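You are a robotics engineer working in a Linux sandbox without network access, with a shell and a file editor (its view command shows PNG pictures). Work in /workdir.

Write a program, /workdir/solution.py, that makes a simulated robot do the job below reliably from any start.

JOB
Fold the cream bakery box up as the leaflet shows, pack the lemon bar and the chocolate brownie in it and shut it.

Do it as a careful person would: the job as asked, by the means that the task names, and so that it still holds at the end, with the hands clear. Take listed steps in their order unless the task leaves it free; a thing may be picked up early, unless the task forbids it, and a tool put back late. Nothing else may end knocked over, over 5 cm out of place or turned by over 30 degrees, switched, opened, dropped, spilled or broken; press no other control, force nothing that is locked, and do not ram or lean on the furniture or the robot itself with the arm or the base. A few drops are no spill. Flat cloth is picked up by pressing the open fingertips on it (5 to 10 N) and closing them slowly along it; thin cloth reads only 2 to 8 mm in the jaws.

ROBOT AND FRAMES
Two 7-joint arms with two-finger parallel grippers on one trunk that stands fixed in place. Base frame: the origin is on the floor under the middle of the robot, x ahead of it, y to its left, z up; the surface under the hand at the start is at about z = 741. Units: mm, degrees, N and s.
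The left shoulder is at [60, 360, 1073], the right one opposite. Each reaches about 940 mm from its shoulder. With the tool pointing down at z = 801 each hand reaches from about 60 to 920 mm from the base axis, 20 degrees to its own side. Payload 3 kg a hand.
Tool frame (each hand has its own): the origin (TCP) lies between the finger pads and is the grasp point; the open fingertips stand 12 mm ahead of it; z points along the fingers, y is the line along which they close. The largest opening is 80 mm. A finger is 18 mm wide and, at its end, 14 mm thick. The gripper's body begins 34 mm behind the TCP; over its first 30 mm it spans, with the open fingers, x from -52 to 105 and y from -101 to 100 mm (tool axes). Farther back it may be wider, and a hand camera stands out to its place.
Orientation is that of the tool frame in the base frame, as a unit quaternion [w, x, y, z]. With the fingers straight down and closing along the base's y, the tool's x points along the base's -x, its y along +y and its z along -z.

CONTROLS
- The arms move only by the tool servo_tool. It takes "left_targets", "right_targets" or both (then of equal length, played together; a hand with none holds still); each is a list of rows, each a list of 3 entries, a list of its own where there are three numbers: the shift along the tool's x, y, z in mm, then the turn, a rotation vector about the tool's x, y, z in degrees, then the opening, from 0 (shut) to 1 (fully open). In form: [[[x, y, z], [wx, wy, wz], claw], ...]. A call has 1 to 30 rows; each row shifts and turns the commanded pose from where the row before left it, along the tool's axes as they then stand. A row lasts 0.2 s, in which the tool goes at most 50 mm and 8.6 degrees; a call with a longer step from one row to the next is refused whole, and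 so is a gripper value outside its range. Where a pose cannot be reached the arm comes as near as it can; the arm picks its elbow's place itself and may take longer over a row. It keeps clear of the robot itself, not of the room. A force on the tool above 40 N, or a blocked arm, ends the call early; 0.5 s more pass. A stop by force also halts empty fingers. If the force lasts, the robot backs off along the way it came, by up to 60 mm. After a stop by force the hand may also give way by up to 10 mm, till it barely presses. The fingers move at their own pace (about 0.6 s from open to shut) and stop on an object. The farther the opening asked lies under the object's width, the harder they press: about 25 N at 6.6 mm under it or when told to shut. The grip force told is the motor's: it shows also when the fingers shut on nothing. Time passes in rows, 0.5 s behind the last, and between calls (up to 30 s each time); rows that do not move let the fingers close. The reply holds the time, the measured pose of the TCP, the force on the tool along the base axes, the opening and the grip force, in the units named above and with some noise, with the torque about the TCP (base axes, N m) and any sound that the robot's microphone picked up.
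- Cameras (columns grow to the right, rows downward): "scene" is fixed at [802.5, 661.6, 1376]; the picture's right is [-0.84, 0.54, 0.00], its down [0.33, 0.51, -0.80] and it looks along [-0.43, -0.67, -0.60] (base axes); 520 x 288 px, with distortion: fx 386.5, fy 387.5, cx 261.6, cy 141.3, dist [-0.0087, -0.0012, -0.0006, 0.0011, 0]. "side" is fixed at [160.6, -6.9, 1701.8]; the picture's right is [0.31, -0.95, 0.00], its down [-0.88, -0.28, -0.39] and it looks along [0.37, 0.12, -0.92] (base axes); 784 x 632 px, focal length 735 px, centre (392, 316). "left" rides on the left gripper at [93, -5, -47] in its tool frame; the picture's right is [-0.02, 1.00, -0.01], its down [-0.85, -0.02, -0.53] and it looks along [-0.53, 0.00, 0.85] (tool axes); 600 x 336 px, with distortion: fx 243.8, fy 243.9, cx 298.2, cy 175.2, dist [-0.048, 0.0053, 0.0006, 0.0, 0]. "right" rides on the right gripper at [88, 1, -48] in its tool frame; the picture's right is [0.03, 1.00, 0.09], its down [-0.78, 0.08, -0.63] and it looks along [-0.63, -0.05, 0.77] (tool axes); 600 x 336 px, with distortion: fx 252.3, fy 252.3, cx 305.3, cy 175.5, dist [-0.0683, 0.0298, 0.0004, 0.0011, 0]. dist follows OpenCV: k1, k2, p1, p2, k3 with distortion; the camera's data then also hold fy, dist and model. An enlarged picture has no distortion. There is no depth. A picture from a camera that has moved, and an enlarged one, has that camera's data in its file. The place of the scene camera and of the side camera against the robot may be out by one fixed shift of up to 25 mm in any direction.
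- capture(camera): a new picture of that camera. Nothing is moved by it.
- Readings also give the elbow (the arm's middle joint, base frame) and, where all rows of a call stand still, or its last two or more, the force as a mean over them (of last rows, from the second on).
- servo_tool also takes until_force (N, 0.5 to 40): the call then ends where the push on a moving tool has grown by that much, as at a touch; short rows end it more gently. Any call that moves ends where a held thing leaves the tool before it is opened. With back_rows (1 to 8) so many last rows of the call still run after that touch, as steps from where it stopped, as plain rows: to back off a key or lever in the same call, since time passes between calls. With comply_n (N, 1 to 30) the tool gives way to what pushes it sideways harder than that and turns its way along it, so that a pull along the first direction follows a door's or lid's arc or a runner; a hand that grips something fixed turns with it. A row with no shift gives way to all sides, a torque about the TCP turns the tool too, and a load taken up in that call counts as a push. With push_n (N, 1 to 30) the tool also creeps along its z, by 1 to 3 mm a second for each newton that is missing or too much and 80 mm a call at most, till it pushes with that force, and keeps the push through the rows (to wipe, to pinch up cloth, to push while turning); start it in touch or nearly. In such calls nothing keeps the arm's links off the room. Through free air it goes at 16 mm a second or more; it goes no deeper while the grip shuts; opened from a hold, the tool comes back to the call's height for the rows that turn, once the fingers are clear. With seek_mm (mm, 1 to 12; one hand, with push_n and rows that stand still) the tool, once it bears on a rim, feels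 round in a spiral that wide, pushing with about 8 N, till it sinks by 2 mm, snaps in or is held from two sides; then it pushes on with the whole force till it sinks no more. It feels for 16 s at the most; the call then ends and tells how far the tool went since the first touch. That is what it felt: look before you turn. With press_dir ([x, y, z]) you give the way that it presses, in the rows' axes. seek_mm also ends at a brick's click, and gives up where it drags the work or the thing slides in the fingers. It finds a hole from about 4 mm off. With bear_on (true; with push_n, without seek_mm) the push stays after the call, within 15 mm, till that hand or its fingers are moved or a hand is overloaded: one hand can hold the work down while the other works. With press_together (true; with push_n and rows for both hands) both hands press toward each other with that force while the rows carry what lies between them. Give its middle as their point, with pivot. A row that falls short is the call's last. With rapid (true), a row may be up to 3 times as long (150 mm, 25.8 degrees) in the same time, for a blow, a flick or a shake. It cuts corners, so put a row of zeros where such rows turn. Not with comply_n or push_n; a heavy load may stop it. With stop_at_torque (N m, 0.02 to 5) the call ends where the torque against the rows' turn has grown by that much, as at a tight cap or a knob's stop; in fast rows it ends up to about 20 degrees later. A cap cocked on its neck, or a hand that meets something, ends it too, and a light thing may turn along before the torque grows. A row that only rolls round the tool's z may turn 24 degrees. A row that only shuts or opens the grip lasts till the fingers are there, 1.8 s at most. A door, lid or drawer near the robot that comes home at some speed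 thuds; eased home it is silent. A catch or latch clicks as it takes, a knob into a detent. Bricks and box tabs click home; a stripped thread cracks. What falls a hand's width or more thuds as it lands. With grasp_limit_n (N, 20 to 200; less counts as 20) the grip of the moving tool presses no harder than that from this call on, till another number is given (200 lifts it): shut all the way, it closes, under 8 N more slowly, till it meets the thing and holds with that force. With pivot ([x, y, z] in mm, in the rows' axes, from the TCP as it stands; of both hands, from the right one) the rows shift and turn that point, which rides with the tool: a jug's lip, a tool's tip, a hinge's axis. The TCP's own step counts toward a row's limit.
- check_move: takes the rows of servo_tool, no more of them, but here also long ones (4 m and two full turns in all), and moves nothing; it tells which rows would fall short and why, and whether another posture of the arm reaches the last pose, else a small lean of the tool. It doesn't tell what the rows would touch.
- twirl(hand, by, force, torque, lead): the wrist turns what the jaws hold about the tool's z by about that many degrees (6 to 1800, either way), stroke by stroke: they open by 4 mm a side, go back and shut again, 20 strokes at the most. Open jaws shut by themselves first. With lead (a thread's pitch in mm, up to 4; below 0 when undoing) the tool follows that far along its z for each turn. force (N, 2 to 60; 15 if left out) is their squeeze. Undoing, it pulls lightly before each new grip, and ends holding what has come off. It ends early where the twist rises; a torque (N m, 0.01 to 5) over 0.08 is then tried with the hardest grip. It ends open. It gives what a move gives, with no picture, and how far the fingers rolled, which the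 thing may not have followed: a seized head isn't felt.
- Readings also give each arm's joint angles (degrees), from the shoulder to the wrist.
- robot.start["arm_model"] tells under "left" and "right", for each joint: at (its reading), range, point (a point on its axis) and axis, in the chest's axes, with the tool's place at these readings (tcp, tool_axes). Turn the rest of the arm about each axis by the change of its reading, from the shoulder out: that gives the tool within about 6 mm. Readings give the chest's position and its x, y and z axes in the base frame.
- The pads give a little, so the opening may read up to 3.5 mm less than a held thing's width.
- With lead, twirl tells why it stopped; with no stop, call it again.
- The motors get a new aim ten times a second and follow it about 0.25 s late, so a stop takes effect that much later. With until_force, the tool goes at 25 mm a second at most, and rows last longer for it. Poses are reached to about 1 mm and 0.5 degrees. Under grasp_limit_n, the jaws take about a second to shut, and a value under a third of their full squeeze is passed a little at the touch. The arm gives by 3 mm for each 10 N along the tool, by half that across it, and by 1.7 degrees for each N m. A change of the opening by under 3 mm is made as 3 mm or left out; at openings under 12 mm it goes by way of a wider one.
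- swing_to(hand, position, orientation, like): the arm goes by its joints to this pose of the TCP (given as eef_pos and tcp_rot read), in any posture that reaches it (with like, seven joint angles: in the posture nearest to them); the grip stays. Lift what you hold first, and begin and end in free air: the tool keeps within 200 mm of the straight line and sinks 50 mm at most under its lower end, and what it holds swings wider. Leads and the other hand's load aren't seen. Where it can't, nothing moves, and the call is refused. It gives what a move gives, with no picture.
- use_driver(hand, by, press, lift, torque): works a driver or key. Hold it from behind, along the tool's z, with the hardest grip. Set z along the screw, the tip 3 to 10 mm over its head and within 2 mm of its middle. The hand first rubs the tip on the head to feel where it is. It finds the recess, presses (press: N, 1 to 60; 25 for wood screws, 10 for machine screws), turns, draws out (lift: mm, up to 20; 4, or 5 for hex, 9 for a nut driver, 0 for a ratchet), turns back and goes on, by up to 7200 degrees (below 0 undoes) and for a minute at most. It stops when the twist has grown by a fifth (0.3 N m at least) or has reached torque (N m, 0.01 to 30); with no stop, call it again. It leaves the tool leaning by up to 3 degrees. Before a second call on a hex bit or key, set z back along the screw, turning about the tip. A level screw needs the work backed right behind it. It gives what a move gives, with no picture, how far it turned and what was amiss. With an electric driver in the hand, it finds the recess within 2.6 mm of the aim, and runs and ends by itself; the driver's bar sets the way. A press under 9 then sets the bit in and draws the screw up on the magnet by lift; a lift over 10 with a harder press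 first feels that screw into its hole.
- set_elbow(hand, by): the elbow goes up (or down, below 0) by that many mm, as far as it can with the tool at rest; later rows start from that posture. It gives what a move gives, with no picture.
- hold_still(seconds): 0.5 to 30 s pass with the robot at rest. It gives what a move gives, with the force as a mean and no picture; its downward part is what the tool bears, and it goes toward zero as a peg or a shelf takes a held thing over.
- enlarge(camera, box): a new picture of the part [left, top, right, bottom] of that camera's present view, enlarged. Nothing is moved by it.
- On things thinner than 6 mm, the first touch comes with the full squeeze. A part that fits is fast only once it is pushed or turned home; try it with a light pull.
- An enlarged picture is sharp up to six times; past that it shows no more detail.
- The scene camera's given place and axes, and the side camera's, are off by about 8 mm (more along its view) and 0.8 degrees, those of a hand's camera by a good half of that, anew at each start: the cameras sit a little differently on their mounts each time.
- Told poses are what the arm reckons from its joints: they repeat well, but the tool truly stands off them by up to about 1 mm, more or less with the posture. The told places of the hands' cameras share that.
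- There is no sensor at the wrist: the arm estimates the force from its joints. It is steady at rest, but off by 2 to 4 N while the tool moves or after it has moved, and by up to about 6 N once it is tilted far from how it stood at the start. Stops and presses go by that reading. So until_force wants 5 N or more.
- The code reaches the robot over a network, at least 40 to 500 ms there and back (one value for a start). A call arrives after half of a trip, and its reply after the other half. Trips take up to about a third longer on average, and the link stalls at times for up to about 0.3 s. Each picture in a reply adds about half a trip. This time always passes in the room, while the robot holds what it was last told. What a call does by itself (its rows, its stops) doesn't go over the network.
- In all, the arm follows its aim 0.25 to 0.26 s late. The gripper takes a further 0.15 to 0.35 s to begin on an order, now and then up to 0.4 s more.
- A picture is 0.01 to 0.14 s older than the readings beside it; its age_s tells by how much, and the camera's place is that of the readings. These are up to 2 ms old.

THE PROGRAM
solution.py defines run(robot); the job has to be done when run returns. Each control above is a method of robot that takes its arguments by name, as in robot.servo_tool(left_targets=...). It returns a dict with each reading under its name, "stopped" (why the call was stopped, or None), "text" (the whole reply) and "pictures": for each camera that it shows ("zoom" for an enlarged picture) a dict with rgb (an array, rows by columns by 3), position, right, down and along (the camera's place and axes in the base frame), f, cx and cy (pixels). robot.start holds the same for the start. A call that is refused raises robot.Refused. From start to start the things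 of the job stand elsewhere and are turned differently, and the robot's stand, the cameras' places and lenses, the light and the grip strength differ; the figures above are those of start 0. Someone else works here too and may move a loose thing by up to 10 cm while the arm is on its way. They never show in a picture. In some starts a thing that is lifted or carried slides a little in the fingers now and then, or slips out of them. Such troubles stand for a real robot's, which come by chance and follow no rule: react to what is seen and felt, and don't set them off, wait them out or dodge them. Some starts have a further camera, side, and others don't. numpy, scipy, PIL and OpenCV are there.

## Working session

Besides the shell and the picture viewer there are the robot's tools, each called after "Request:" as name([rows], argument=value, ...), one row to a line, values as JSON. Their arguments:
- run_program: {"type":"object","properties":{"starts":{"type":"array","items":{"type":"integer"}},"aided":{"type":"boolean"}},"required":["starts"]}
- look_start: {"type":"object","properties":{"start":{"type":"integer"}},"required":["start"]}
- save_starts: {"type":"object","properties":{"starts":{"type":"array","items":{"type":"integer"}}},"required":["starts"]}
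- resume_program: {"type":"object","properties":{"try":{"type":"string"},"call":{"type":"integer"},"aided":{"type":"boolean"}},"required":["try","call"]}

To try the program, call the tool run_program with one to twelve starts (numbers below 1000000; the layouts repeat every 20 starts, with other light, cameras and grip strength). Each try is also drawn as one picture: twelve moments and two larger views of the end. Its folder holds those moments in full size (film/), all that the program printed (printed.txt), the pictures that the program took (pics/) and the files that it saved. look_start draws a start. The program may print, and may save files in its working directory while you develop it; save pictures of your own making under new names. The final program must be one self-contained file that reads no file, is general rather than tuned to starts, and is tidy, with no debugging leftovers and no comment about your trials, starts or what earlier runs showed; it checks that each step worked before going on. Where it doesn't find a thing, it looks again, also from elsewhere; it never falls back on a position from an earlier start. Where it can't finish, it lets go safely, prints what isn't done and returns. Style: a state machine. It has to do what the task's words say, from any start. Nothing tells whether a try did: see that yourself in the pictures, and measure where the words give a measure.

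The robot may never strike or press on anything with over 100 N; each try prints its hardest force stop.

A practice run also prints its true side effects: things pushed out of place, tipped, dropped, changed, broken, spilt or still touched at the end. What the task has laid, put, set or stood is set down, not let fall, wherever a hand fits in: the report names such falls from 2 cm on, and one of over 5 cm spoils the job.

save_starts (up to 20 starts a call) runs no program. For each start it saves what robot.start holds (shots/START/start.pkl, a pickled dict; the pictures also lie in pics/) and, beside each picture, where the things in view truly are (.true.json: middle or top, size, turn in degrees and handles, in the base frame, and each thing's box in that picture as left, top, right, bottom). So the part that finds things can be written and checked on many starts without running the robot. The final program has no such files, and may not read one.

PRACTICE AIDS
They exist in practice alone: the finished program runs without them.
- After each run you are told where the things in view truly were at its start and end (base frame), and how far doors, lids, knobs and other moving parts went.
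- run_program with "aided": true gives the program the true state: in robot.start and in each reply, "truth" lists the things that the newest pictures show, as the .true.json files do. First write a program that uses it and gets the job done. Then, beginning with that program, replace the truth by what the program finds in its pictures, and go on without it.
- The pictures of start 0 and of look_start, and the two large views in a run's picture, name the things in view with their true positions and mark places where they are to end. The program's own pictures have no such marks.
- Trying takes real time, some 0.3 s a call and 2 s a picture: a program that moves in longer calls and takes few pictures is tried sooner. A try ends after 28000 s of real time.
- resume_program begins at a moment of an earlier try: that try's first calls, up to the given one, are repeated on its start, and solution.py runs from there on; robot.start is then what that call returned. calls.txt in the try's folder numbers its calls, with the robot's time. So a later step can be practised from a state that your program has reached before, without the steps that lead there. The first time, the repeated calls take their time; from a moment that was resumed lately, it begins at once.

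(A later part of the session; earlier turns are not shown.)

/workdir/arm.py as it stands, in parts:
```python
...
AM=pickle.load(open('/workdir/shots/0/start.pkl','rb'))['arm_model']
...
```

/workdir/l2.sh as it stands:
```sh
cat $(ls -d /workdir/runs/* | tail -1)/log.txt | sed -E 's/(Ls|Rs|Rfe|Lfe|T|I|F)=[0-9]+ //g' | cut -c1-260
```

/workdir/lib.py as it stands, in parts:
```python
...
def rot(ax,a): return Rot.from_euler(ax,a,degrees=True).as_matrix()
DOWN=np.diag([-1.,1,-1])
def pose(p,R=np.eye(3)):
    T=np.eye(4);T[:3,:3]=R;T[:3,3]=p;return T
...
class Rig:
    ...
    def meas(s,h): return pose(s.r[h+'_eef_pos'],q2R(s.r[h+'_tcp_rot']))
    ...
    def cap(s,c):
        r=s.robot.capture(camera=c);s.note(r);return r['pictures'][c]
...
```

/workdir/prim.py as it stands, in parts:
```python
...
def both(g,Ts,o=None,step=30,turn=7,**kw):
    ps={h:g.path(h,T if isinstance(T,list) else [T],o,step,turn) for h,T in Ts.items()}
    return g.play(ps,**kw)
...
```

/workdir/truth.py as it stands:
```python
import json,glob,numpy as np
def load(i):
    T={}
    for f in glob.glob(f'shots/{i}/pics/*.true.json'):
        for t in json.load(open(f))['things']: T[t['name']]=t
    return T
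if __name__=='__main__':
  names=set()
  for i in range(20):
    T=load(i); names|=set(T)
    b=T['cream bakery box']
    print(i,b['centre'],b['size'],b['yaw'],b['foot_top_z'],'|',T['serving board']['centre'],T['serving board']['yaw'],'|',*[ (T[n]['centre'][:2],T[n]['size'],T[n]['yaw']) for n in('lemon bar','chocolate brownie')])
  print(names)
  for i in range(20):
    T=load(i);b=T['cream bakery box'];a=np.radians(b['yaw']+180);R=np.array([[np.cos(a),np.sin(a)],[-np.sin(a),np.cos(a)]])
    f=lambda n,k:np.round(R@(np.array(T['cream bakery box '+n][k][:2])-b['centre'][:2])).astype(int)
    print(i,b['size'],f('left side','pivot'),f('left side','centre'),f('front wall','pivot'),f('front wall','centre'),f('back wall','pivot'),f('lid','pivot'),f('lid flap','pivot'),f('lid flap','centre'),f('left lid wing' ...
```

Request:
resume_program(try="052_start10", call=328, aided=true)

```text
start 10: the program ran to its end; ended at 870 s after 22 calls; force stops 0; side effects: none; picture: runs/053_start10/film.png
truly, at the start (base frame, mm): cream bakery box middle [472.0, -193.0, 736.0], turned -174.0 degrees; lemon bar middle [460.0, 151.0, 758.0], turned 55.0 degrees; cream bakery box inside top [472.0, -195.0, 738.0], turned -174.0 degrees; chocolate brownie middle [536.0, 123.0, 758.0], turned -91.0 degrees; serving board middle [506.0, 153.0, 740.0], turned -116.0 degrees; cream bakery box back wall middle [481.0, -291.0, 736.0], turned to -0.0 degrees (shut 90.0, open 0.0); cream bakery box left back ear middle [584.0, -281.0, 736.0], turned to 0.0 degrees (shut 90.0, open 0.0); cream bakery box left side middle [574.0, -183.0, 736.0], turned to 0.0 degrees (shut 90.0, open 0.0); cream bakery box right back ear middle [379.0, -301.0, 736.0], turned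 to 0.0 degrees (shut 90.0, open 0.0); cream bakery box right side middle [369.0, -203.0, 736.0], turned to 0.0 degrees (shut 90.0, open 0.0); cream bakery box lid middle [490.0, -384.0, 736.0], turned to 0.0 degrees (shut 90.0, open 0.0); cream bakery box left lid wing middle [583.0, -378.0, 736.0], turned to 0.0 degrees (shut 90.0, open 0.0); cream bakery box front wall middle [462.0, -96.0, 736.0], turned to -0.0 degrees (shut 90.0, open 0.0); cream bakery box right lid wing middle [398.0, -396.0, 736.0], turned to 0.0 degrees (shut 90.0, open 0.0); cream bakery box wall top middle [460.0, -71.0, 736.0], turned to -0.0 degrees (shut 90.0, open 0.0); cream bakery box left front ear middle [565.0, -84.0, 736.0], turned to -0.0 degrees (shut 90.0, open 0.0)
truly, at the end (base frame, mm): cream bakery box middle [610.0, -114.0, 736.0], turned 131.0 degrees; cream bakery box inside top [609.0, -115.0, 738.0], turned 131.0 degrees; chocolate brownie middle [488.0, 172.0, 758.0], turned -92.0 degrees; cream bakery box left lid wing middle [659.0, -175.0, 760.0], turned to 87.4 degrees (shut 90.0, open 0.0); cream bakery box left side middle [664.0, -176.0, 758.0], turned to 89.4 degrees (shut 90.0, open 0.0); cream bakery box left front ear middle [702.0, -107.0, 758.0], turned to 89.5 degrees (shut 90.0, open 0.0); serving board middle [506.0, 153.0, 740.0], turned -116.0 degrees; cream bakery box lid middle [607.0, -117.0, 776.0], turned to 92.1 degrees (shut 90.0, open 0.0); cream bakery box wall top middle [666.0, -66.0, 780.0], turned to 84.6 degrees (shut 90.0, open 0.0); cream bakery box inner wall middle [663.0, -68.0, 759.0], turned to 94.4 degrees (shut 90.0, open 0.0); cream bakery box lid flap middle [660.0, -71.0, 756.0], turned to 91.8 degrees (shut 90.0,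 open 0.0); cream bakery box front wall middle [668.0, -64.0, 758.0], turned to 89.3 degrees (shut 90.0, open 0.0); cream bakery box left back ear middle [593.0, -206.0, 758.0], turned to 90.0 degrees (shut 90.0, open 0.0); cream bakery box right front ear middle [630.0, -25.0, 758.0], turned to 89.5 degrees (shut 90.0, open 0.0); cream bakery box back wall middle [553.0, -164.0, 758.0], turned to 90.5 degrees (shut 90.0, open 0.0); cream bakery box right side middle [557.0, -53.0, 758.0], turned to 89.4 degrees (shut 90.0, open 0.0)
truly, parts that move: cream bakery box back wall turns from 90 (shut) to 0 (open) degrees: -0 at the start, -0 to 90.6 on the way, 90.5 at the end; cream bakery box left back ear turns from 90 (shut) to 0 (open) degrees: 0 at the start, 0 to 90.1 on the way, 90 at the end; cream bakery box left side turns from 90 (shut) to 0 (open) degrees: 0 at the start, 0 to 89.4 on the way, 89.4 at the end; cream bakery box right back ear turns from 90 (shut) to 0 (open) degrees: 0 at the start, 0 to 90.1 on the way, 90 at the end; cream bakery box right side turns from 90 (shut) to 0 (open) degrees: 0 at the start, 0 to 89.4 on the way, 89.4 at the end; cream bakery box lid turns from 90 (shut) to 0 (open) degrees: 0 at the start, -0.3 to 92.1 on the way, 92.1 at the end; cream bakery box left lid wing turns from 90 (shut) to 0 (open) degrees: 0 at the start, 0 to 90.6 on the way, 87.4 at the end; cream bakery box front wall turns from 90 (shut) to 0 (open) degrees: -0 at the start, -0 to 89.4 on the way, 89.3 at the end
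```

```bash
cd /workdir && ./l2.sh | sed -E 's/(Lbe|Rbe)=[0-9]+ //g'
```

```text
resumed /workdir/runs/052_start10/states.pkl
331 free  lid=61 flap=92 Lw=86 Rw=86 box(610,-113,736,-50,t0)
332 20 s  lid=61 flap=92 Lw=86 Rw=86 box(610,-113,736,-50,t0)
335 horn  L p(-90.6,79.8,60.4) e(0.7,0.8,3.4) F(-5,-1,9) w80 R p(168.9,44.6,137.4) e(0.0,0.1,0.4) F(-1,1,0) w26 B=91 lid=61 flap=92 Lw=86 Rw=86 box(610,-113,737,-50,t0)
338 down74  L p(-90.4,80.2,60.3) e(0.9,1.1,3.3) F(-4,-0,7) w80 R p(83.1,24.5,98.1) e(0.1,-0.5,4.6) F(2,-2,7) w80 B=91 lid=70 flap=98 Lw=87 Rw=87 box(611,-113,736,-50,t0)
339 down81  L p(-90.0,81.3,59.2) e(1.3,2.2,2.2) F(-3,2,4) w80 R p(83.1,28.1,81.2) e(0.0,-0.2,1.4) F(0,-1,3) w80 B=91 lid=79 flap=97 Lw=87 Rw=87 box(610,-114,736,-50,t0)
341 L88 z0  R p(83.2,29.8,66.7) e(0.2,-0.1,0.8) F(0,-0,4) w80 B=91 lid=87 flap=93 Lw=87 Rw=87 box(610,-114,736,-49,t0)
342 L90 z0  R p(83.0,29.8,62.6) e(-0.0,-0.1,0.7) F(0,-1,4) w80 B=91 lid=89 flap=92 Lw=87 Rw=87 box(610,-114,736,-49,t0)
343 L92 z0  R p(83.2,30.1,59.1) e(0.2,0.2,1.3) F(0,-2,6) w80 B=91 lid=91 flap=92 Lw=87 Rw=87 box(610,-114,736,-49,t0)
344 L92 z-6  R p(83.3,30.1,55.8) e(0.3,0.1,4.0) F(1,-4,10) w80 B=91 lid=92 flap=92 Lw=87 Rw=87 box(610,-114,736,-49,t0)
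345 L90 z0  R p(82.7,29.7,61.1) e(-0.3,-0.2,-0.8) F(1,-1,-0) w80 B=90 lid=92 flap=92 Lw=87 Rw=87 box(610,-114,736,-49,t0)
346 L90 z10  R p(83.1,30.0,71.9) e(0.1,0.0,0.0) F(-0,-0,-2) w80 B=90 lid=92 flap=92 Lw=87 Rw=87 box(610,-114,736,-49,t0)
347 L90 z80  R p(83.2,30.1,142.0) e(0.3,0.2,0.2) F(1,-1,-1) w80 B=90 lid=92 flap=92 Lw=87 Rw=87 box(610,-114,736,-49,t0)
348 later  B=90 lid=92 flap=92 Lw=87 Rw=87 box(610,-114,736,-49,t0)
349 later  B=90 lid=92 flap=92 Lw=87 Rw=87 box(610,-114,736,-49,t0)
352 end  B=90 lid=92 flap=92 Lw=87 box(610,-114,736,-49,t0)
```

```bash
cd /workdir; cp prim.py prim_ok.py; nproc; python -c "
import cv2;print(cv2.imread('v/a.png').shape)
from truth import load
for i in range(20):
    T=load(i);print(i,[(n[:9],[int(x) for x in t['centre'][:2]],[int(x) for x in t['size']],int(t['yaw'])) for n,t in T.items() if 'box ' not in n.replace('box leaf','') and 'centre' in t and 'size' in t and n not in('lemon bar','chocolate brownie','cream bakery box') and 'goal' not in n])"
```

```text
2
(1128, 1875, 3)
0 [('serving b', [514, 272], [139, 190, 9], -8)]
1 [('serving b', [471, 261], [138, 192, 10], -97), ('bakery bo', [890, -21], [420, 193, 265], -78)]
2 [('serving b', [595, 283], [132, 187, 10], -96)]
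3 [('serving b', [493, 158], [149, 189, 9], -83), ('bakery bo', [806, -132], [420, 193, 265], -93)]
4 [('serving b', [591, 163], [131, 200, 9], -49)]
5 [('serving b', [501, 83], [150, 201, 10], -85), ('bakery bo', [780, -269], [420, 193, 265], -96)]
6 [('serving b', [530, 121], [147, 198, 9], 114)]
7 [('serving b', [457, 283], [145, 195, 11], 148)]
8 [('serving b', [587, 141], [140, 199, 10], -107)]
9 [('bakery bo', [840, -198], [420, 193, 265], -80), ('serving b', [570, 170], [133, 195, 10], -148)]
10 [('serving b', [506, 153], [147, 212, 10], -116)]
11 [('bakery bo', [778, -271], [420, 193, 265], -84), ('serving b', [434, 47], [144, 209, 10], -86)]
12 [('serving b', [555, 188], [148, 192, 9], -151)]
13 [('serving b', [486, 206], [145, 197, 10], 48), ('bakery bo', [787, -66], [420, 193, 265], -82)]
14 [('serving b', [591, 113], [140, 201, 9], 24)]
15 [('serving b', [424, 183], [132, 185, 9], -105)]
16 [('serving b', [493, 198], [140, 200, 10], -18)]
17 [('serving b', [474, 186], [151, 216, 10], 89), ('bakery bo', [818, -135], [420, 193, 265], -86)]
18 [('serving b', [575, 121], [133, 188, 9], 70)]
19 [('bakery bo', [812, -7], [420, 193, 265], -72), ('serving b', [435, 199], [139, 210, 11], 45)]
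```

View /workdir/v/a.png

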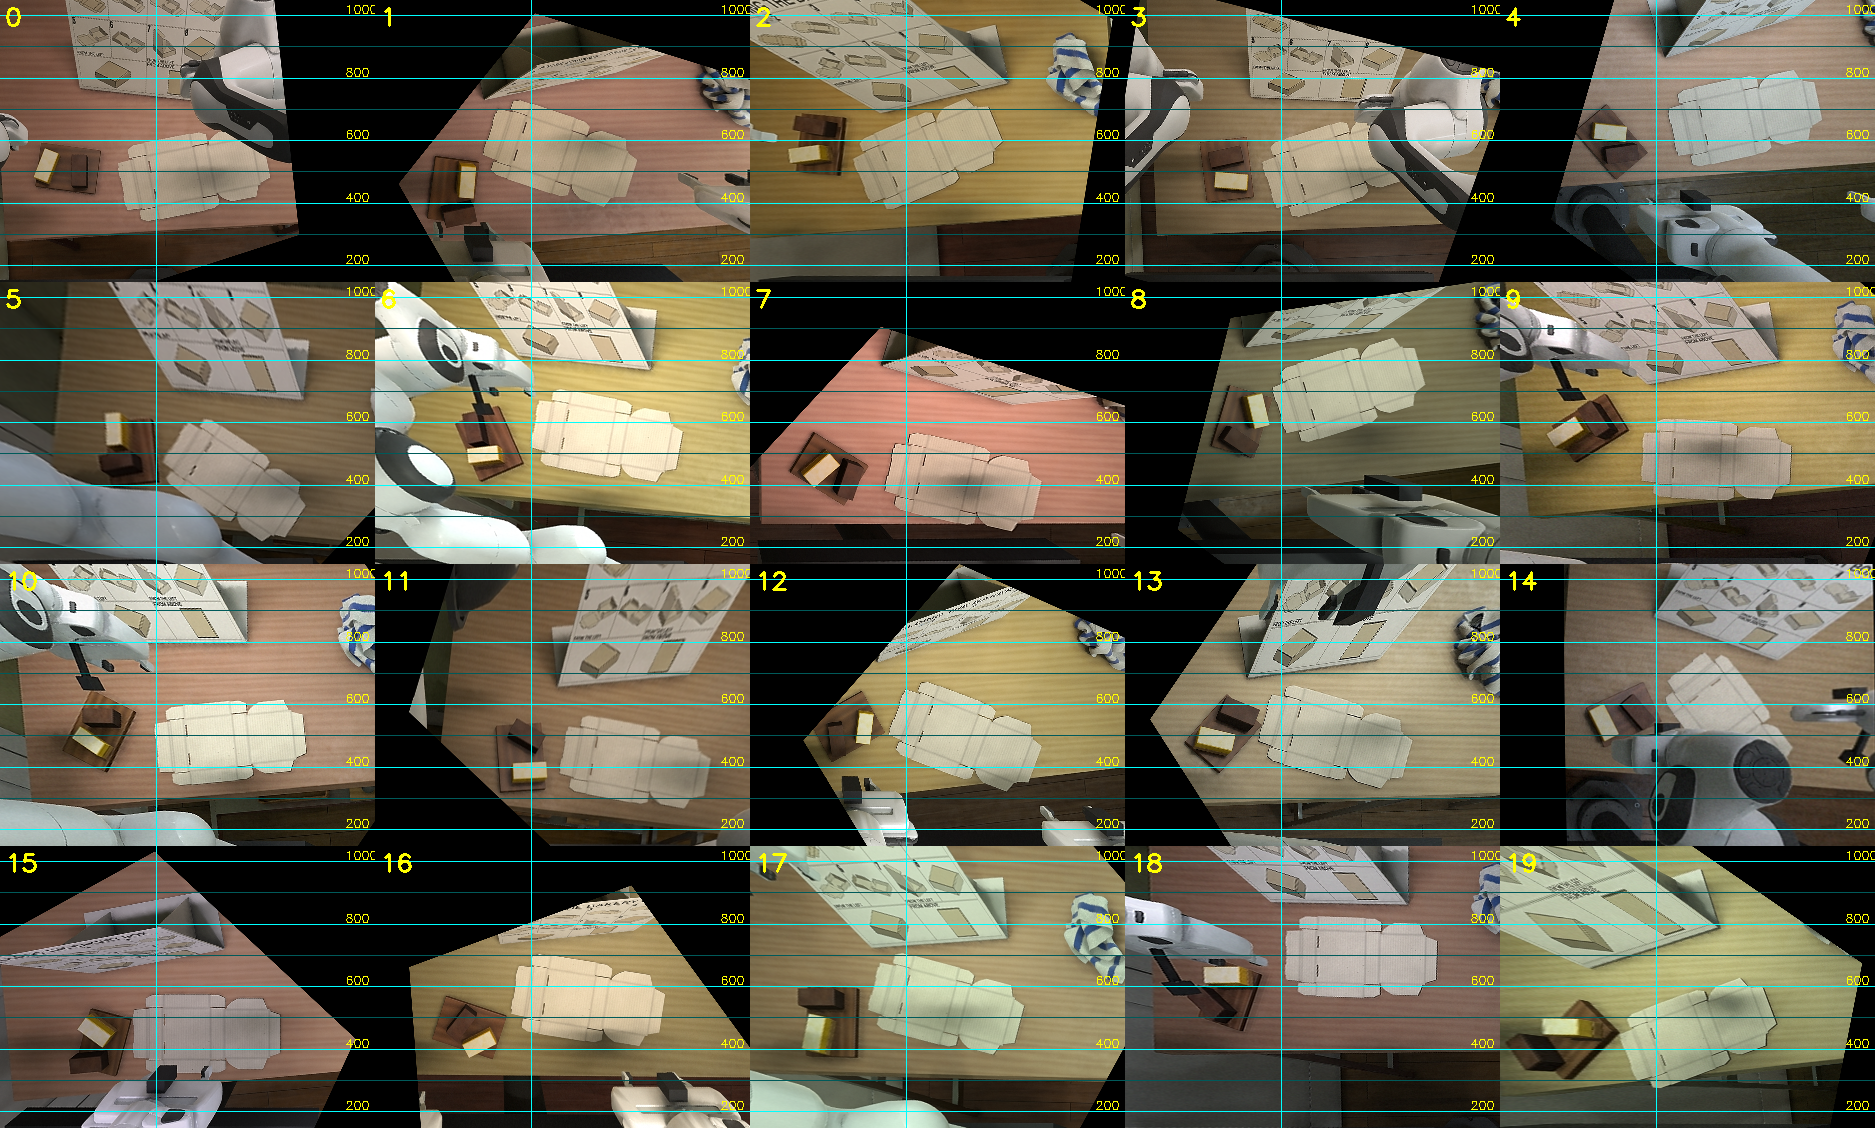

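```bash
cd /workdir && grep "name" runs/047_start10/log.txt | cut -c1-200; python - <<'E'
import pickle,numpy as np
from truth import load
from arm import *
np.set_printoptions(precision=2,suppress=True,linewidth=200)
for i in range(0,20,2):
    s=pickle.load(open(f'shots/{i}/start.pkl','rb'));o=[]
    for h in('left','right'):
        q=s[h+'_tcp_rot'];R=Rot.from_quat([*q[1:],q[0]]).as_matrix();c=s['pictures'][h]
        o+=[np.round(s[h+'_eef_pos']),np.round(R.T@(np.array(c['position'])-s[h+'_eef_pos'])),R.T@c['along'],round(c['f'])]
    print(i,load(i)['cream bakery box']['foot_top_z'][0],*o)
print(s['pictures']['left'].keys(),AM['left']['range'],AM['right']['range'])
E
```

```text
weight -1.4 2.7 {'name': 'lemon bar', 'centre': [459.0, 151.0, 878.0], 'size': [93.0, 44.0, 25.0], 'yaw': 55.0, 'tilt': 0, 'foot_top_z': [866.0, 891.0]}
{'name': 'lemon bar', 'centre': [589.0, -84.0, 750.0], 'size': [93.0, 44.0, 25.0], 'yaw': 39.0, 'tilt': 0, 'foot_top_z': [738.0, 763.0]}
weight 0.9 0.0 {'name': 'chocolate brownie', 'centre': [536.0, 123.0, 758.0], 'size': [93.0, 44.0, 25.0], 'yaw': -91.0, 'tilt': 0, 'foot_top_z': [745.0, 770.0]}
{'name': 'chocolate brownie', 'centre': [536.0, 123.0, 758.0], 'size': [93.0, 44.0, 25.0], 'yaw': -91.0, 'tilt': 0, 'foot_top_z': [745.0, 770.0]}
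0 741.0 [478. 376. 991.] [ 94.  -6. -47.] [-0.53 -0.    0.85] 244 [ 580. -162.  994.] [ 88.   1. -48.] [-0.63 -0.05  0.78] 252
2 741.0 [419. 300. 980.] [ 85.   1. -47.] [-0.54 -0.04  0.84] 204 [ 526. -126. 1083.] [ 85.  -1. -49.] [-0.5  -0.07  0.86] 252
4 732.0 [513. 121. 966.] [ 91.  -6. -45.] [-0.53  0.01  0.85] 243 [ 546. -278. 1003.] [ 84.  -2. -46.] [-0.62 -0.01  0.78] 209
6 742.0 [ 525.  157. 1070.] [ 96.  -0. -50.] [-0.54  0.02  0.84] 283 [ 494. -224. 1035.] [ 93.  -6. -49.] [-0.56 -0.05  0.83] 220
8 742.0 [ 494.  164. 1016.] [ 90.  -6. -50.] [-0.6  -0.06  0.8 ] 257 [ 646. -248. 1024.] [ 83.   4. -45.] [-0.61  0.    0.79] 219
10 735.0 [ 572.  164. 1010.] [ 88.   5. -45.] [-0.49 -0.07  0.87] 278 [ 486. -253. 1023.] [ 91.   5. -46.] [-0.5   0.04  0.86] 250
12 743.0 [ 575.  231. 1010.] [ 86.  -3. -48.] [-0.5   0.01  0.86] 299 [ 496. -264.  989.] [ 91.   4. -45.] [-0.52  0.01  0.85] 201
14 739.0 [ 517.  152. 1037.] [ 89.   2. -48.] [-0.51  0.04  0.86] 243 [ 587. -254.  988.] [ 90.  -1. -46.] [-0.61  0.03  0.79] 270
16 732.0 [ 546.  308. 1038.] [ 86.   2. -48.] [-0.59  0.06  0.81] 230 [ 562. -208. 1007.] [ 87.   4. -46.] [-0.6  -0.03  0.8 ] 258
18 750.0 [ 578.  175. 1084.] [ 88.  -5. -47.] [-0.59 -0.05  0.81] 219 [ 534. -336. 1029.] [ 87.  -3. -46.] [-0.53  0.03  0.85] 235
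dict_keys(['position', 'right', 'down', 'along', 'f', 'cx', 'cy', 'fy', 'dist', 'model', 'age_s', 'rgb']) [[-164.0, 164.0], [-99.0, 99.0], [-164.0, 164.0], [6.0, 174.0], [-164.0, 164.0], [-33.0, 179.0], [-209.0, 119.0]] [[-164.0, 164.0], [-99.0, 99.0], [-164.0, 164.0], [6.0, 174.0], [-164.0, 164.0], [-33.0, 179.0], [-209.0, 119.0]]
```

```bash
cd /workdir && cat > e9.py <<'E'
def run(robot):
    g=Rig(robot);V=[]
    def view(h):
        c=dict(g.cap(h));c['tool']=g.meas(h);c['hand']=h;V.append(c)
    both(g,{'left':pose([450,170,1130],rot('y',20)@DOWN),'right':pose([450,-250,1130],rot('y',20)@DOWN)})
    view('left');view('right')
    pickle.dump((V,g.truth),open('views.pkl','wb'))
E
cat lib.py prim.py e9.py > solution.py
```

```text
(no output)
```

Request:
run_program(starts=[1,2,4,5,7,8,12,13,14,19], aided=true)

```text
start 1: the program ran to its end; ended at 3 s after 3 calls; force stops 0; side effects: none; picture: runs/054_start1/film.png
truly, at the start (base frame, mm): cream bakery box middle [601.0, -16.0, 749.0], turned 162.0 degrees; lemon bar middle [518.0, 229.0, 771.0], turned -4.0 degrees; cream bakery box inside top [600.0, -18.0, 750.0], turned 162.0 degrees; chocolate brownie middle [414.0, 250.0, 771.0], turned -78.0 degrees; cream bakery box left back ear middle [669.0, -140.0, 749.0], turned to 0.0 degrees (shut 90.0, open 0.0); cream bakery box left lid wing middle [630.0, -229.0, 749.0], turned to 0.0 degrees (shut 90.0, open 0.0); serving board middle [471.0, 261.0, 752.0], turned -97.0 degrees; cream bakery box back wall middle [571.0, -109.0, 749.0], turned to -0.0 degrees (shut 90.0, open 0.0); cream bakery box left side middle [699.0, -48.0, 749.0], turned to 0.0 degrees (shut 90.0, open 0.0); cream bakery box lid middle [542.0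, -198.0, 749.0], turned to 0.0 degrees (shut 90.0, open 0.0); bakery box leaflet middle [890.0, -21.0, 880.0], turned -78.0 degrees; cream bakery box lid flap middle [515.0, -282.0, 749.0], turned to 0.0 degrees (shut 90.0, open 0.0); cream bakery box inner wall middle [646.0, 125.0, 749.0], turned to 0.0 degrees (shut 90.0, open 0.0); cream bakery box right front ear middle [534.0, 111.0, 749.0], turned to -0.0 degrees (shut 90.0, open 0.0); cream bakery box left front ear middle [730.0, 48.0, 749.0], turned to -0.0 degrees (shut 90.0, open 0.0); cream bakery box right back ear middle [473.0, -77.0, 749.0], turned to 0.0 degrees (shut 90.0, open 0.0)
truly, at the end (base frame, mm): cream bakery box middle [601.0, -16.0, 749.0], turned 162.0 degrees; lemon bar middle [518.0, 229.0, 771.0], turned -4.0 degrees; cream bakery box inside top [600.0, -18.0, 750.0], turned 162.0 degrees; chocolate brownie middle [414.0, 250.0, 771.0], turned -78.0 degrees; cream bakery box lid flap middle [515.0, -282.0, 749.0], turned to 0.0 degrees (shut 90.0, open 0.0); cream bakery box right lid wing middle [452.0, -172.0, 749.0], turned to 0.0 degrees (shut 90.0, open 0.0); serving board middle [471.0, 261.0, 752.0], turned -97.0 degrees; cream bakery box right front ear middle [534.0, 111.0, 749.0], turned to -0.0 degrees (shut 90.0, open 0.0); cream bakery box lid middle [542.0, -198.0, 749.0], turned to 0.0 degrees (shut 90.0, open 0.0); cream bakery box right side middle [503.0, 16.0, 749.0], turned to 0.0 degrees (shut 90.0, open 0.0); cream bakery box right back ear middle [473.0, -77.0, 749.0], turned to 0.0 degrees (shut 90.0, open 0.0); cream bakery box left lid wing middle [630.0, -229.0, 749.0], turned to 0.0 degrees (shut 90.0, open 0.0); cream bakery box back wall middle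 [571.0, -109.0, 749.0], turned to -0.0 degrees (shut 90.0, open 0.0); cream bakery box wall top middle [639.0, 101.0, 749.0], turned to -0.0 degrees (shut 90.0, open 0.0); cream bakery box inner wall middle [646.0, 125.0, 749.0], turned to 0.0 degrees (shut 90.0, open 0.0); cream bakery box front wall middle [631.0, 78.0, 749.0], turned to -0.0 degrees (shut 90.0, open 0.0)
truly, parts that move: cream bakery box left back ear turns from 90 (shut) to 0 (open) degrees: 0 at the start, 0 to 0 on the way, 0 at the end; cream bakery box left lid wing turns from 90 (shut) to 0 (open) degrees: 0 at the start, 0 to 0 on the way, 0 at the end; cream bakery box back wall turns from 90 (shut) to 0 (open) degrees: -0 at the start, -0 to -0 on the way, -0 at the end; cream bakery box left side turns from 90 (shut) to 0 (open) degrees: 0 at the start, 0 to 0 on the way, 0 at the end; cream bakery box lid turns from 90 (shut) to 0 (open) degrees: 0 at the start, 0 to 0 on the way, 0 at the end; cream bakery box lid flap turns from 90 (shut) to 0 (open) degrees: 0 at the start, 0 to 0 on the way, 0 at the end; cream bakery box inner wall turns from 90 (shut) to 0 (open) degrees: 0 at the start, 0 to 0 on the way, 0 at the end; cream bakery box right front ear turns from 90 (shut) to 0 (open) degrees: -0 at the start, -0 to -0 on the way, -0 at the end

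start 2: the program ran to its end; ended at 2 s after 3 calls; force stops 0; side effects: none; picture: runs/054_start2/film.png
truly, at the start (base frame, mm): cream bakery box middle [545.0, 0.0, 743.0], turned -157.0 degrees; lemon bar middle [559.0, 285.0, 764.0], turned 97.0 degrees; cream bakery box inside top [545.0, -1.0, 744.0], turned -157.0 degrees; chocolate brownie middle [647.0, 271.0, 764.0], turned 80.0 degrees; serving board middle [595.0, 283.0, 746.0], turned -96.0 degrees; cream bakery box inner wall middle [487.0, 136.0, 743.0], turned to 0.0 degrees (shut 90.0, open 0.0); cream bakery box wall top middle [497.0, 114.0, 743.0], turned to -0.0 degrees (shut 90.0, open 0.0); cream bakery box front wall middle [507.0, 91.0, 743.0], turned to -0.0 degrees (shut 90.0, open 0.0); cream bakery box right back ear middle [488.0, -130.0, 743.0], turned to 0.0 degrees (shut 90.0, open 0.0); cream bakery box left front ear middle [601.0, 133.0, 743.0], turned to -0.0 degrees (shut 90.0, open 0.0); cream bakery box right front ear middle [411.0, 53.0, 743.0], turned to -0.0 degrees (shut 90.0, open 0.0); cream bakery box back wall middle [583.0, -90.0, 743.0], turned to -0.0 degrees (shut 90.0, open 0.0); cream bakery box right lid wing middle [534.0, -215.0, 743.0], turned to 0.0 degrees (shut 90.0, open 0.0); cream bakery box lid middle [619.0, -176.0, 743.0], turned to 0.0 degrees (shut 90.0, open 0.0); cream bakery box right side middle [450.0, -40.0, 743.0], turned to 0.0 degrees (shut 90.0, open 0.0); cream bakery box left back ear middle [677.0, -50.0, 743.0], turned to 0.0 degrees (shut 90.0, open 0.0)
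truly, at the end (base frame, mm): cream bakery box middle [545.0, 0.0, 743.0], turned -157.0 degrees; lemon bar middle [559.0, 285.0, 764.0], turned 97.0 degrees; cream bakery box inside top [545.0, -1.0, 744.0], turned -157.0 degrees; chocolate brownie middle [647.0, 271.0, 764.0], turned 80.0 degrees; cream bakery box inner wall middle [487.0, 136.0, 743.0], turned to 0.0 degrees (shut 90.0, open 0.0); cream bakery box wall top middle [497.0, 114.0, 743.0], turned to -0.0 degrees (shut 90.0, open 0.0); cream bakery box right lid wing middle [534.0, -215.0, 743.0], turned to 0.0 degrees (shut 90.0, open 0.0); cream bakery box front wall middle [507.0, 91.0, 743.0], turned to -0.0 degrees (shut 90.0, open 0.0); cream bakery box right front ear middle [411.0, 53.0, 743.0], turned to -0.0 degrees (shut 90.0, open 0.0); cream bakery box right back ear middle [488.0, -130.0, 743.0], turned to 0.0 degrees (shut 90.0, open 0.0); cream bakery box left front ear middle [601.0, 133.0, 743.0], turned to -0.0 degrees (shut 90.0, open 0.0); serving board middle [595.0, 283.0, 746.0], turned -96.0 degrees; cream bakery box lid middle [619.0, -176.0, 743.0], turned to 0.0 degrees (shut 90.0, open 0.0); cream bakery box lid flap middle [653.0, -258.0, 743.0], turned to 0.0 degrees (shut 90.0, open 0.0); cream bakery box back wall middle [583.0, -90.0, 743.0], turned to -0.0 degrees (shut 90.0, open 0.0); cream bakery box right side middle [450.0, -40.0, 743.0], turned to 0.0 degrees (shut 90.0, open 0.0)
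truly, parts that move: cream bakery box inner wall turns from 90 (shut) to 0 (open) degrees: 0 at the start, 0 to 0 on the way, 0 at the end; cream bakery box wall top turns from 90 (shut) to 0 (open) degrees: -0 at the start, -0 to -0 on the way, -0 at the end; cream bakery box front wall turns from 90 (shut) to 0 (open) degrees: -0 at the start, -0 to -0 on the way, -0 at the end; cream bakery box right back ear turns from 90 (shut) to 0 (open) degrees: 0 at the start, 0 to 0 on the way, 0 at the end; cream bakery box left front ear turns from 90 (shut) to 0 (open) degrees: -0 at the start, -0 to -0 on the way, -0 at the end; cream bakery box right front ear turns from 90 (shut) to 0 (open) degrees: -0 at the start, -0 to -0 on the way, -0 at the end; cream bakery box back wall turns from 90 (shut) to 0 (open) degrees: -0 at the start, -0 to -0 on the way, -0 at the end; cream bakery box right lid wing turns from 90 (shut) to 0 (open) degrees: 0 at the start, 0 to 0 on the way, 0 at the end

start 4: the program ran to its end; ended at 4 s after 3 calls; force stops 0; side effects: none; picture: runs/054_start4/film.png
truly, at the start (base frame, mm): cream bakery box middle [657.0, -197.0, 734.0], turned -168.0 degrees; lemon bar middle [627.0, 179.0, 756.0], turned -96.0 degrees; cream bakery box inside top [658.0, -199.0, 735.0], turned -168.0 degrees; chocolate brownie middle [561.0, 142.0, 756.0], turned 98.0 degrees; serving board middle [591.0, 163.0, 737.0], turned -49.0 degrees; cream bakery box right back ear middle [577.0, -314.0, 734.0], turned to 0.0 degrees (shut 90.0, open 0.0); cream bakery box right side middle [556.0, -219.0, 734.0], turned to 0.0 degrees (shut 90.0, open 0.0); cream bakery box back wall middle [678.0, -293.0, 734.0], turned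 to -0.0 degrees (shut 90.0, open 0.0); cream bakery box right lid wing middle [607.0, -406.0, 734.0], turned to 0.0 degrees (shut 90.0, open 0.0); cream bakery box inner wall middle [626.0, -53.0, 734.0], turned to 0.0 degrees (shut 90.0, open 0.0); cream bakery box right front ear middle [535.0, -121.0, 734.0], turned to -0.0 degrees (shut 90.0, open 0.0); cream bakery box wall top middle [631.0, -77.0, 734.0], turned to -0.0 degrees (shut 90.0, open 0.0); cream bakery box lid middle [698.0, -384.0, 734.0], turned to 0.0 degrees (shut 90.0, open 0.0); cream bakery box front wall middle [636.0, -101.0, 734.0], turned to -0.0 degrees (shut 90.0, open 0.0); cream bakery box left back ear middle [778.0, -270.0, 734.0], turned to 0.0 degrees (shut 90.0, open 0.0); cream bakery box left side middle [758.0, -175.0, 734.0], turned to 0.0 degrees (shut 90.0, open 0.0)
truly, at the end (base frame, mm): cream bakery box middle [657.0, -197.0, 734.0], turned -168.0 degrees; lemon bar middle [627.0, 179.0, 756.0], turned -96.0 degrees; cream bakery box inside top [658.0, -199.0, 735.0], turned -168.0 degrees; chocolate brownie middle [561.0, 142.0, 756.0], turned 98.0 degrees; cream bakery box right side middle [556.0, -219.0, 734.0], turned to 0.0 degrees (shut 90.0, open 0.0); serving board middle [591.0, 163.0, 737.0], turned -49.0 degrees; cream bakery box right back ear middle [577.0, -314.0, 734.0], turned to 0.0 degrees (shut 90.0, open 0.0); cream bakery box right front ear middle [535.0, -121.0, 734.0], turned to -0.0 degrees (shut 90.0, open 0.0)
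truly, parts that move: cream bakery box right back ear turns from 90 (shut) to 0 (open) degrees: 0 at the start, 0 to 0 on the way, 0 at the end; cream bakery box right side turns from 90 (shut) to 0 (open) degrees: 0 at the start, 0 to 0 on the way, 0 at the end; cream bakery box back wall turns from 90 (shut) to 0 (open) degrees: -0 at the start, -0 to -0 on the way, -0 at the end; cream bakery box right lid wing turns from 90 (shut) to 0 (open) degrees: 0 at the start, 0 to 0 on the way, 0 at the end; cream bakery box inner wall turns from 90 (shut) to 0 (open) degrees: 0 at the start, 0 to 0 on the way, 0 at the end; cream bakery box right front ear turns from 90 (shut) to 0 (open) degrees: -0 at the start, -0 to -0 on the way, -0 at the end; cream bakery box wall top turns from 90 (shut) to 0 (open) degrees: -0 at the start, -0 to -0 on the way, -0 at the end; cream bakery box lid turns from 90 (shut) to 0 (open) degrees: 0 at the start, 0 to 0 on the way, 0 at the end

start 5: the program ran to its end; ended at 2 s after 3 calls; force stops 0; side effects: none; picture: runs/054_start5/film.png
truly, at the start (base frame, mm): cream bakery box middle [442.0, -194.0, 747.0], turned 146.0 degrees; lemon bar middle [543.0, 98.0, 770.0], turned 2.0 degrees; cream bakery box inside top [441.0, -196.0, 749.0], turned 146.0 degrees; chocolate brownie middle [447.0, 92.0, 770.0], turned 99.0 degrees; serving board middle [501.0, 83.0, 751.0], turned -85.0 degrees; cream bakery box inner wall middle [524.0, -72.0, 747.0], turned to 0.0 degrees (shut 90.0, open 0.0); cream bakery box right front ear middle [412.0, -54.0, 747.0], turned to -0.0 degrees (shut 90.0, open 0.0); cream bakery box wall top middle [510.0, -92.0, 747.0], turned to 0.0 degrees (shut 90.0,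 open 0.0); cream bakery box left back ear middle [473.0, -333.0, 747.0], turned to 0.0 degrees (shut 90.0, open 0.0); cream bakery box front wall middle [496.0, -113.0, 747.0], turned to -0.0 degrees (shut 90.0, open 0.0); cream bakery box left lid wing middle [411.0, -407.0, 747.0], turned to 0.0 degrees (shut 90.0, open 0.0); cream bakery box left side middle [528.0, -252.0, 747.0], turned to 0.0 degrees (shut 90.0, open 0.0); bakery box leaflet middle [780.0, -269.0, 878.0], turned -96.0 degrees; cream bakery box back wall middle [387.0, -276.0, 747.0], turned to -0.0 degrees (shut 90.0, open 0.0); cream bakery box lid middle [335.0, -353.0, 747.0], turned to 0.0 degrees (shut 90.0, open 0.0); cream bakery box left front ear middle [583.0, -168.0, 747.0], turned to -0.0 degrees (shut 90.0, open 0.0)
truly, at the end (base frame, mm): cream bakery box middle [442.0, -194.0, 747.0], turned 146.0 degrees; lemon bar middle [543.0, 98.0, 770.0], turned 2.0 degrees; cream bakery box inside top [441.0, -196.0, 749.0], turned 146.0 degrees; chocolate brownie middle [447.0, 92.0, 770.0], turned 99.0 degrees; cream bakery box back wall middle [387.0, -276.0, 747.0], turned to -0.0 degrees (shut 90.0, open 0.0); cream bakery box left side middle [528.0, -252.0, 747.0], turned to 0.0 degrees (shut 90.0, open 0.0); cream bakery box left back ear middle [473.0, -333.0, 747.0], turned to 0.0 degrees (shut 90.0, open 0.0); serving board middle [501.0, 83.0, 751.0], turned -85.0 degrees; cream bakery box front wall middle [496.0, -113.0, 747.0], turned to -0.0 degrees (shut 90.0, open 0.0); cream bakery box right side middle [356.0, -137.0, 747.0], turned to 0.0 degrees (shut 90.0, open 0.0); cream bakery box right back ear middle [302.0, -218.0, 747.0], turned to 0.0 degrees (shut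 90.0, open 0.0); cream bakery box lid middle [335.0, -353.0, 747.0], turned to 0.0 degrees (shut 90.0, open 0.0); cream bakery box left front ear middle [583.0, -168.0, 747.0], turned to -0.0 degrees (shut 90.0, open 0.0); cream bakery box left lid wing middle [411.0, -407.0, 747.0], turned to 0.0 degrees (shut 90.0, open 0.0); cream bakery box wall top middle [510.0, -92.0, 747.0], turned to 0.0 degrees (shut 90.0, open 0.0); cream bakery box inner wall middle [524.0, -72.0, 747.0], turned to 0.0 degrees (shut 90.0, open 0.0)
truly, parts that move: cream bakery box inner wall turns from 90 (shut) to 0 (open) degrees: 0 at the start, 0 to 0 on the way, 0 at the end; cream bakery box right front ear turns from 90 (shut) to 0 (open) degrees: -0 at the start, -0 to -0 on the way, -0 at the end; cream bakery box wall top turns from 90 (shut) to 0 (open) degrees: 0 at the start, 0 to 0 on the way, 0 at the end; cream bakery box left back ear turns from 90 (shut) to 0 (open) degrees: 0 at the start, 0 to 0 on the way, 0 at the end; cream bakery box front wall turns from 90 (shut) to 0 (open) degrees: -0 at the start, -0 to -0 on the way, -0 at the end; cream bakery box left lid wing turns from 90 (shut) to 0 (open) degrees: 0 at the start, 0 to 0 on the way, 0 at the end; cream bakery box left side turns from 90 (shut) to 0 (open) degrees: 0 at the start, 0 to 0 on the way, 0 at the end; cream bakery box back wall turns from 90 (shut) to 0 (open) degrees: -0 at the start, -0 to -0 on the way, -0 at the end

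start 7: the program ran to its end; ended at 2 s after 3 calls; force stops 0; side effects: none; picture: runs/054_start7/film.png
truly, at the start (base frame, mm): cream bakery box middle [419.0, -73.0, 740.0], turned 167.0 degrees; lemon bar middle [472.0, 321.0, 762.0], turned -50.0 degrees; cream bakery box inside top [418.0, -75.0, 742.0], turned 167.0 degrees; chocolate brownie middle [438.0, 236.0, 762.0], turned -20.0 degrees; cream bakery box left side middle [519.0, -97.0, 740.0], turned to 0.0 degrees (shut 90.0, open 0.0); cream bakery box left back ear middle [496.0, -192.0, 740.0], turned to 0.0 degrees (shut 90.0, open 0.0); cream bakery box back wall middle [396.0, -169.0, 740.0], turned to -0.0 degrees (shut 90.0, open 0.0); cream bakery box left lid wing middle [465.0, -283.0, 740.0], turned to 0.0 degrees (shut 90.0, open 0.0); cream bakery box left front ear middle [542.0, 1.0, 740.0], turned to -0.0 degrees (shut 90.0, open 0.0); serving board middle [457.0, 283.0, 744.0], turned 148.0 degrees; cream bakery box lid middle [375.0, -259.0, 740.0], turned to -0.0 degrees (shut 90.0, open 0.0); cream bakery box front wall middle [441.0, 23.0, 740.0], turned to -0.0 degrees (shut 90.0, open 0.0); cream bakery box wall top middle [447.0, 47.0, 740.0], turned to -0.0 degrees (shut 90.0, open 0.0); cream bakery box right side middle [318.0, -49.0, 740.0], turned to 0.0 degrees (shut 90.0, open 0.0); cream bakery box right back ear middle [296.0, -144.0, 740.0], turned to 0.0 degrees (shut 90.0, open 0.0); cream bakery box inner wall middle [453.0, 71.0, 740.0], turned to 0.0 degrees (shut 90.0, open 0.0)
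truly, at the end (base frame, mm): cream bakery box middle [419.0, -73.0, 740.0], turned 167.0 degrees; lemon bar middle [472.0, 321.0, 762.0], turned -50.0 degrees; cream bakery box inside top [418.0, -75.0, 742.0], turned 167.0 degrees; chocolate brownie middle [438.0, 236.0, 762.0], turned -20.0 degrees; cream bakery box left lid wing middle [465.0, -283.0, 740.0], turned to 0.0 degrees (shut 90.0, open 0.0); cream bakery box left back ear middle [496.0, -192.0, 740.0], turned to 0.0 degrees (shut 90.0, open 0.0); cream bakery box lid middle [375.0, -259.0, 740.0], turned to -0.0 degrees (shut 90.0, open 0.0); cream bakery box back wall middle [396.0, -169.0, 740.0], turned to -0.0 degrees (shut 90.0, open 0.0); cream bakery box inner wall middle [453.0, 71.0, 740.0], turned to 0.0 degrees (shut 90.0, open 0.0); serving board middle [457.0, 283.0, 744.0], turned 148.0 degrees; cream bakery box wall top middle [447.0, 47.0, 740.0], turned to -0.0 degrees (shut 90.0, open 0.0); cream bakery box lid flap middle [355.0, -345.0, 740.0], turned to 0.0 degrees (shut 90.0, open 0.0); cream bakery box front wall middle [441.0, 23.0, 740.0], turned to -0.0 degrees (shut 90.0, open 0.0); cream bakery box right front ear middle [342.0, 48.0, 740.0], turned to -0.0 degrees (shut 90.0, open 0.0); cream bakery box right lid wing middle [283.0, -240.0, 740.0], turned to 0.0 degrees (shut 90.0, open 0.0); cream bakery box left side middle [519.0, -97.0, 740.0], turned to 0.0 degrees (shut 90.0, open 0.0)
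truly, parts that move: cream bakery box left side turns from 90 (shut) to 0 (open) degrees: 0 at the start, 0 to 0 on the way, 0 at the end; cream bakery box left back ear turns from 90 (shut) to 0 (open) degrees: 0 at the start, 0 to 0 on the way, 0 at the end; cream bakery box back wall turns from 90 (shut) to 0 (open) degrees: -0 at the start, -0 to -0 on the way, -0 at the end; cream bakery box left lid wing turns from 90 (shut) to 0 (open) degrees: 0 at the start, 0 to 0 on the way, 0 at the end; cream bakery box left front ear turns from 90 (shut) to 0 (open) degrees: -0 at the start, -0 to -0 on the way, -0 at the end; cream bakery box lid turns from 90 (shut) to 0 (open) degrees: -0 at the start, -0 to -0 on the way, -0 at the end; cream bakery box front wall turns from 90 (shut) to 0 (open) degrees: -0 at the start, -0 to -0 on the way, -0 at the end; cream bakery box wall top turns from 90 (shut) to 0 (open) degrees: -0 at the start, -0 to -0 on the way, -0 at the end

start 8: the program ran to its end; ended at 3 s after 3 calls; force stops 0; side effects: none; picture: runs/054_start8/film.png
truly, at the start (base frame, mm): cream bakery box middle [671.0, -143.0, 744.0], turned -163.0 degrees; lemon bar middle [623.0, 113.0, 767.0], turned -167.0 degrees; cream bakery box inside top [671.0, -144.0, 745.0], turned -163.0 degrees; chocolate brownie middle [530.0, 163.0, 767.0], turned -124.0 degrees; cream bakery box right back ear middle [601.0, -266.0, 744.0], turned to 0.0 degrees (shut 90.0, open 0.0); serving board middle [587.0, 141.0, 748.0], turned -107.0 degrees; cream bakery box back wall middle [700.0, -237.0, 744.0], turned to -0.0 degrees (shut 90.0, open 0.0); cream bakery box right side middle [572.0, -173.0, 744.0], turned to 0.0 degrees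 (shut 90.0, open 0.0); cream bakery box right lid wing middle [639.0, -356.0, 744.0], turned to 0.0 degrees (shut 90.0, open 0.0); cream bakery box lid middle [727.0, -326.0, 744.0], turned to 0.0 degrees (shut 90.0, open 0.0); cream bakery box left back ear middle [798.0, -206.0, 744.0], turned to 0.0 degrees (shut 90.0, open 0.0); cream bakery box left lid wing middle [817.0, -301.0, 744.0], turned to 0.0 degrees (shut 90.0, open 0.0); cream bakery box left side middle [770.0, -112.0, 744.0], turned to 0.0 degrees (shut 90.0, open 0.0); cream bakery box lid flap middle [753.0, -410.0, 744.0], turned to 0.0 degrees (shut 90.0, open 0.0); cream bakery box front wall middle [642.0, -49.0, 744.0], turned to -0.0 degrees (shut 90.0, open 0.0); cream bakery box right front ear middle [543.0, -77.0, 744.0], turned to -0.0 degrees (shut 90.0, open 0.0)
truly, at the end (base frame, mm): cream bakery box middle [671.0, -143.0, 744.0], turned -163.0 degrees; lemon bar middle [623.0, 113.0, 767.0], turned -167.0 degrees; cream bakery box inside top [671.0, -144.0, 745.0], turned -163.0 degrees; chocolate brownie middle [530.0, 163.0, 767.0], turned -124.0 degrees; serving board middle [587.0, 141.0, 748.0], turned -107.0 degrees; cream bakery box right side middle [572.0, -173.0, 744.0], turned to 0.0 degrees (shut 90.0, open 0.0); cream bakery box right back ear middle [601.0, -266.0, 744.0], turned to 0.0 degrees (shut 90.0, open 0.0); cream bakery box right front ear middle [543.0, -77.0, 744.0], turned to -0.0 degrees (shut 90.0, open 0.0); cream bakery box right lid wing middle [639.0, -356.0, 744.0], turned to 0.0 degrees (shut 90.0, open 0.0)
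truly, parts that move: cream bakery box right back ear turns from 90 (shut) to 0 (open) degrees: 0 at the start, 0 to 0 on the way, 0 at the end; cream bakery box back wall turns from 90 (shut) to 0 (open) degrees: -0 at the start, -0 to -0 on the way, -0 at the end; cream bakery box right side turns from 90 (shut) to 0 (open) degrees: 0 at the start, 0 to 0 on the way, 0 at the end; cream bakery box right lid wing turns from 90 (shut) to 0 (open) degrees: 0 at the start, 0 to 0 on the way, 0 at the end; cream bakery box lid turns from 90 (shut) to 0 (open) degrees: 0 at the start, 0 to 0 on the way, 0 at the end; cream bakery box left back ear turns from 90 (shut) to 0 (open) degrees: 0 at the start, 0 to 0 on the way, 0 at the end; cream bakery box left lid wing turns from 90 (shut) to 0 (open) degrees: 0 at the start, 0 to 0 on the way, 0 at the end; cream bakery box left side turns from 90 (shut) to 0 (open) degrees: 0 at the start, 0 to 0 on the way, 0 at the end

start 12: the program ran to its end; ended at 3 s after 3 calls; force stops 0; side effects: none; picture: runs/054_start12/film.png
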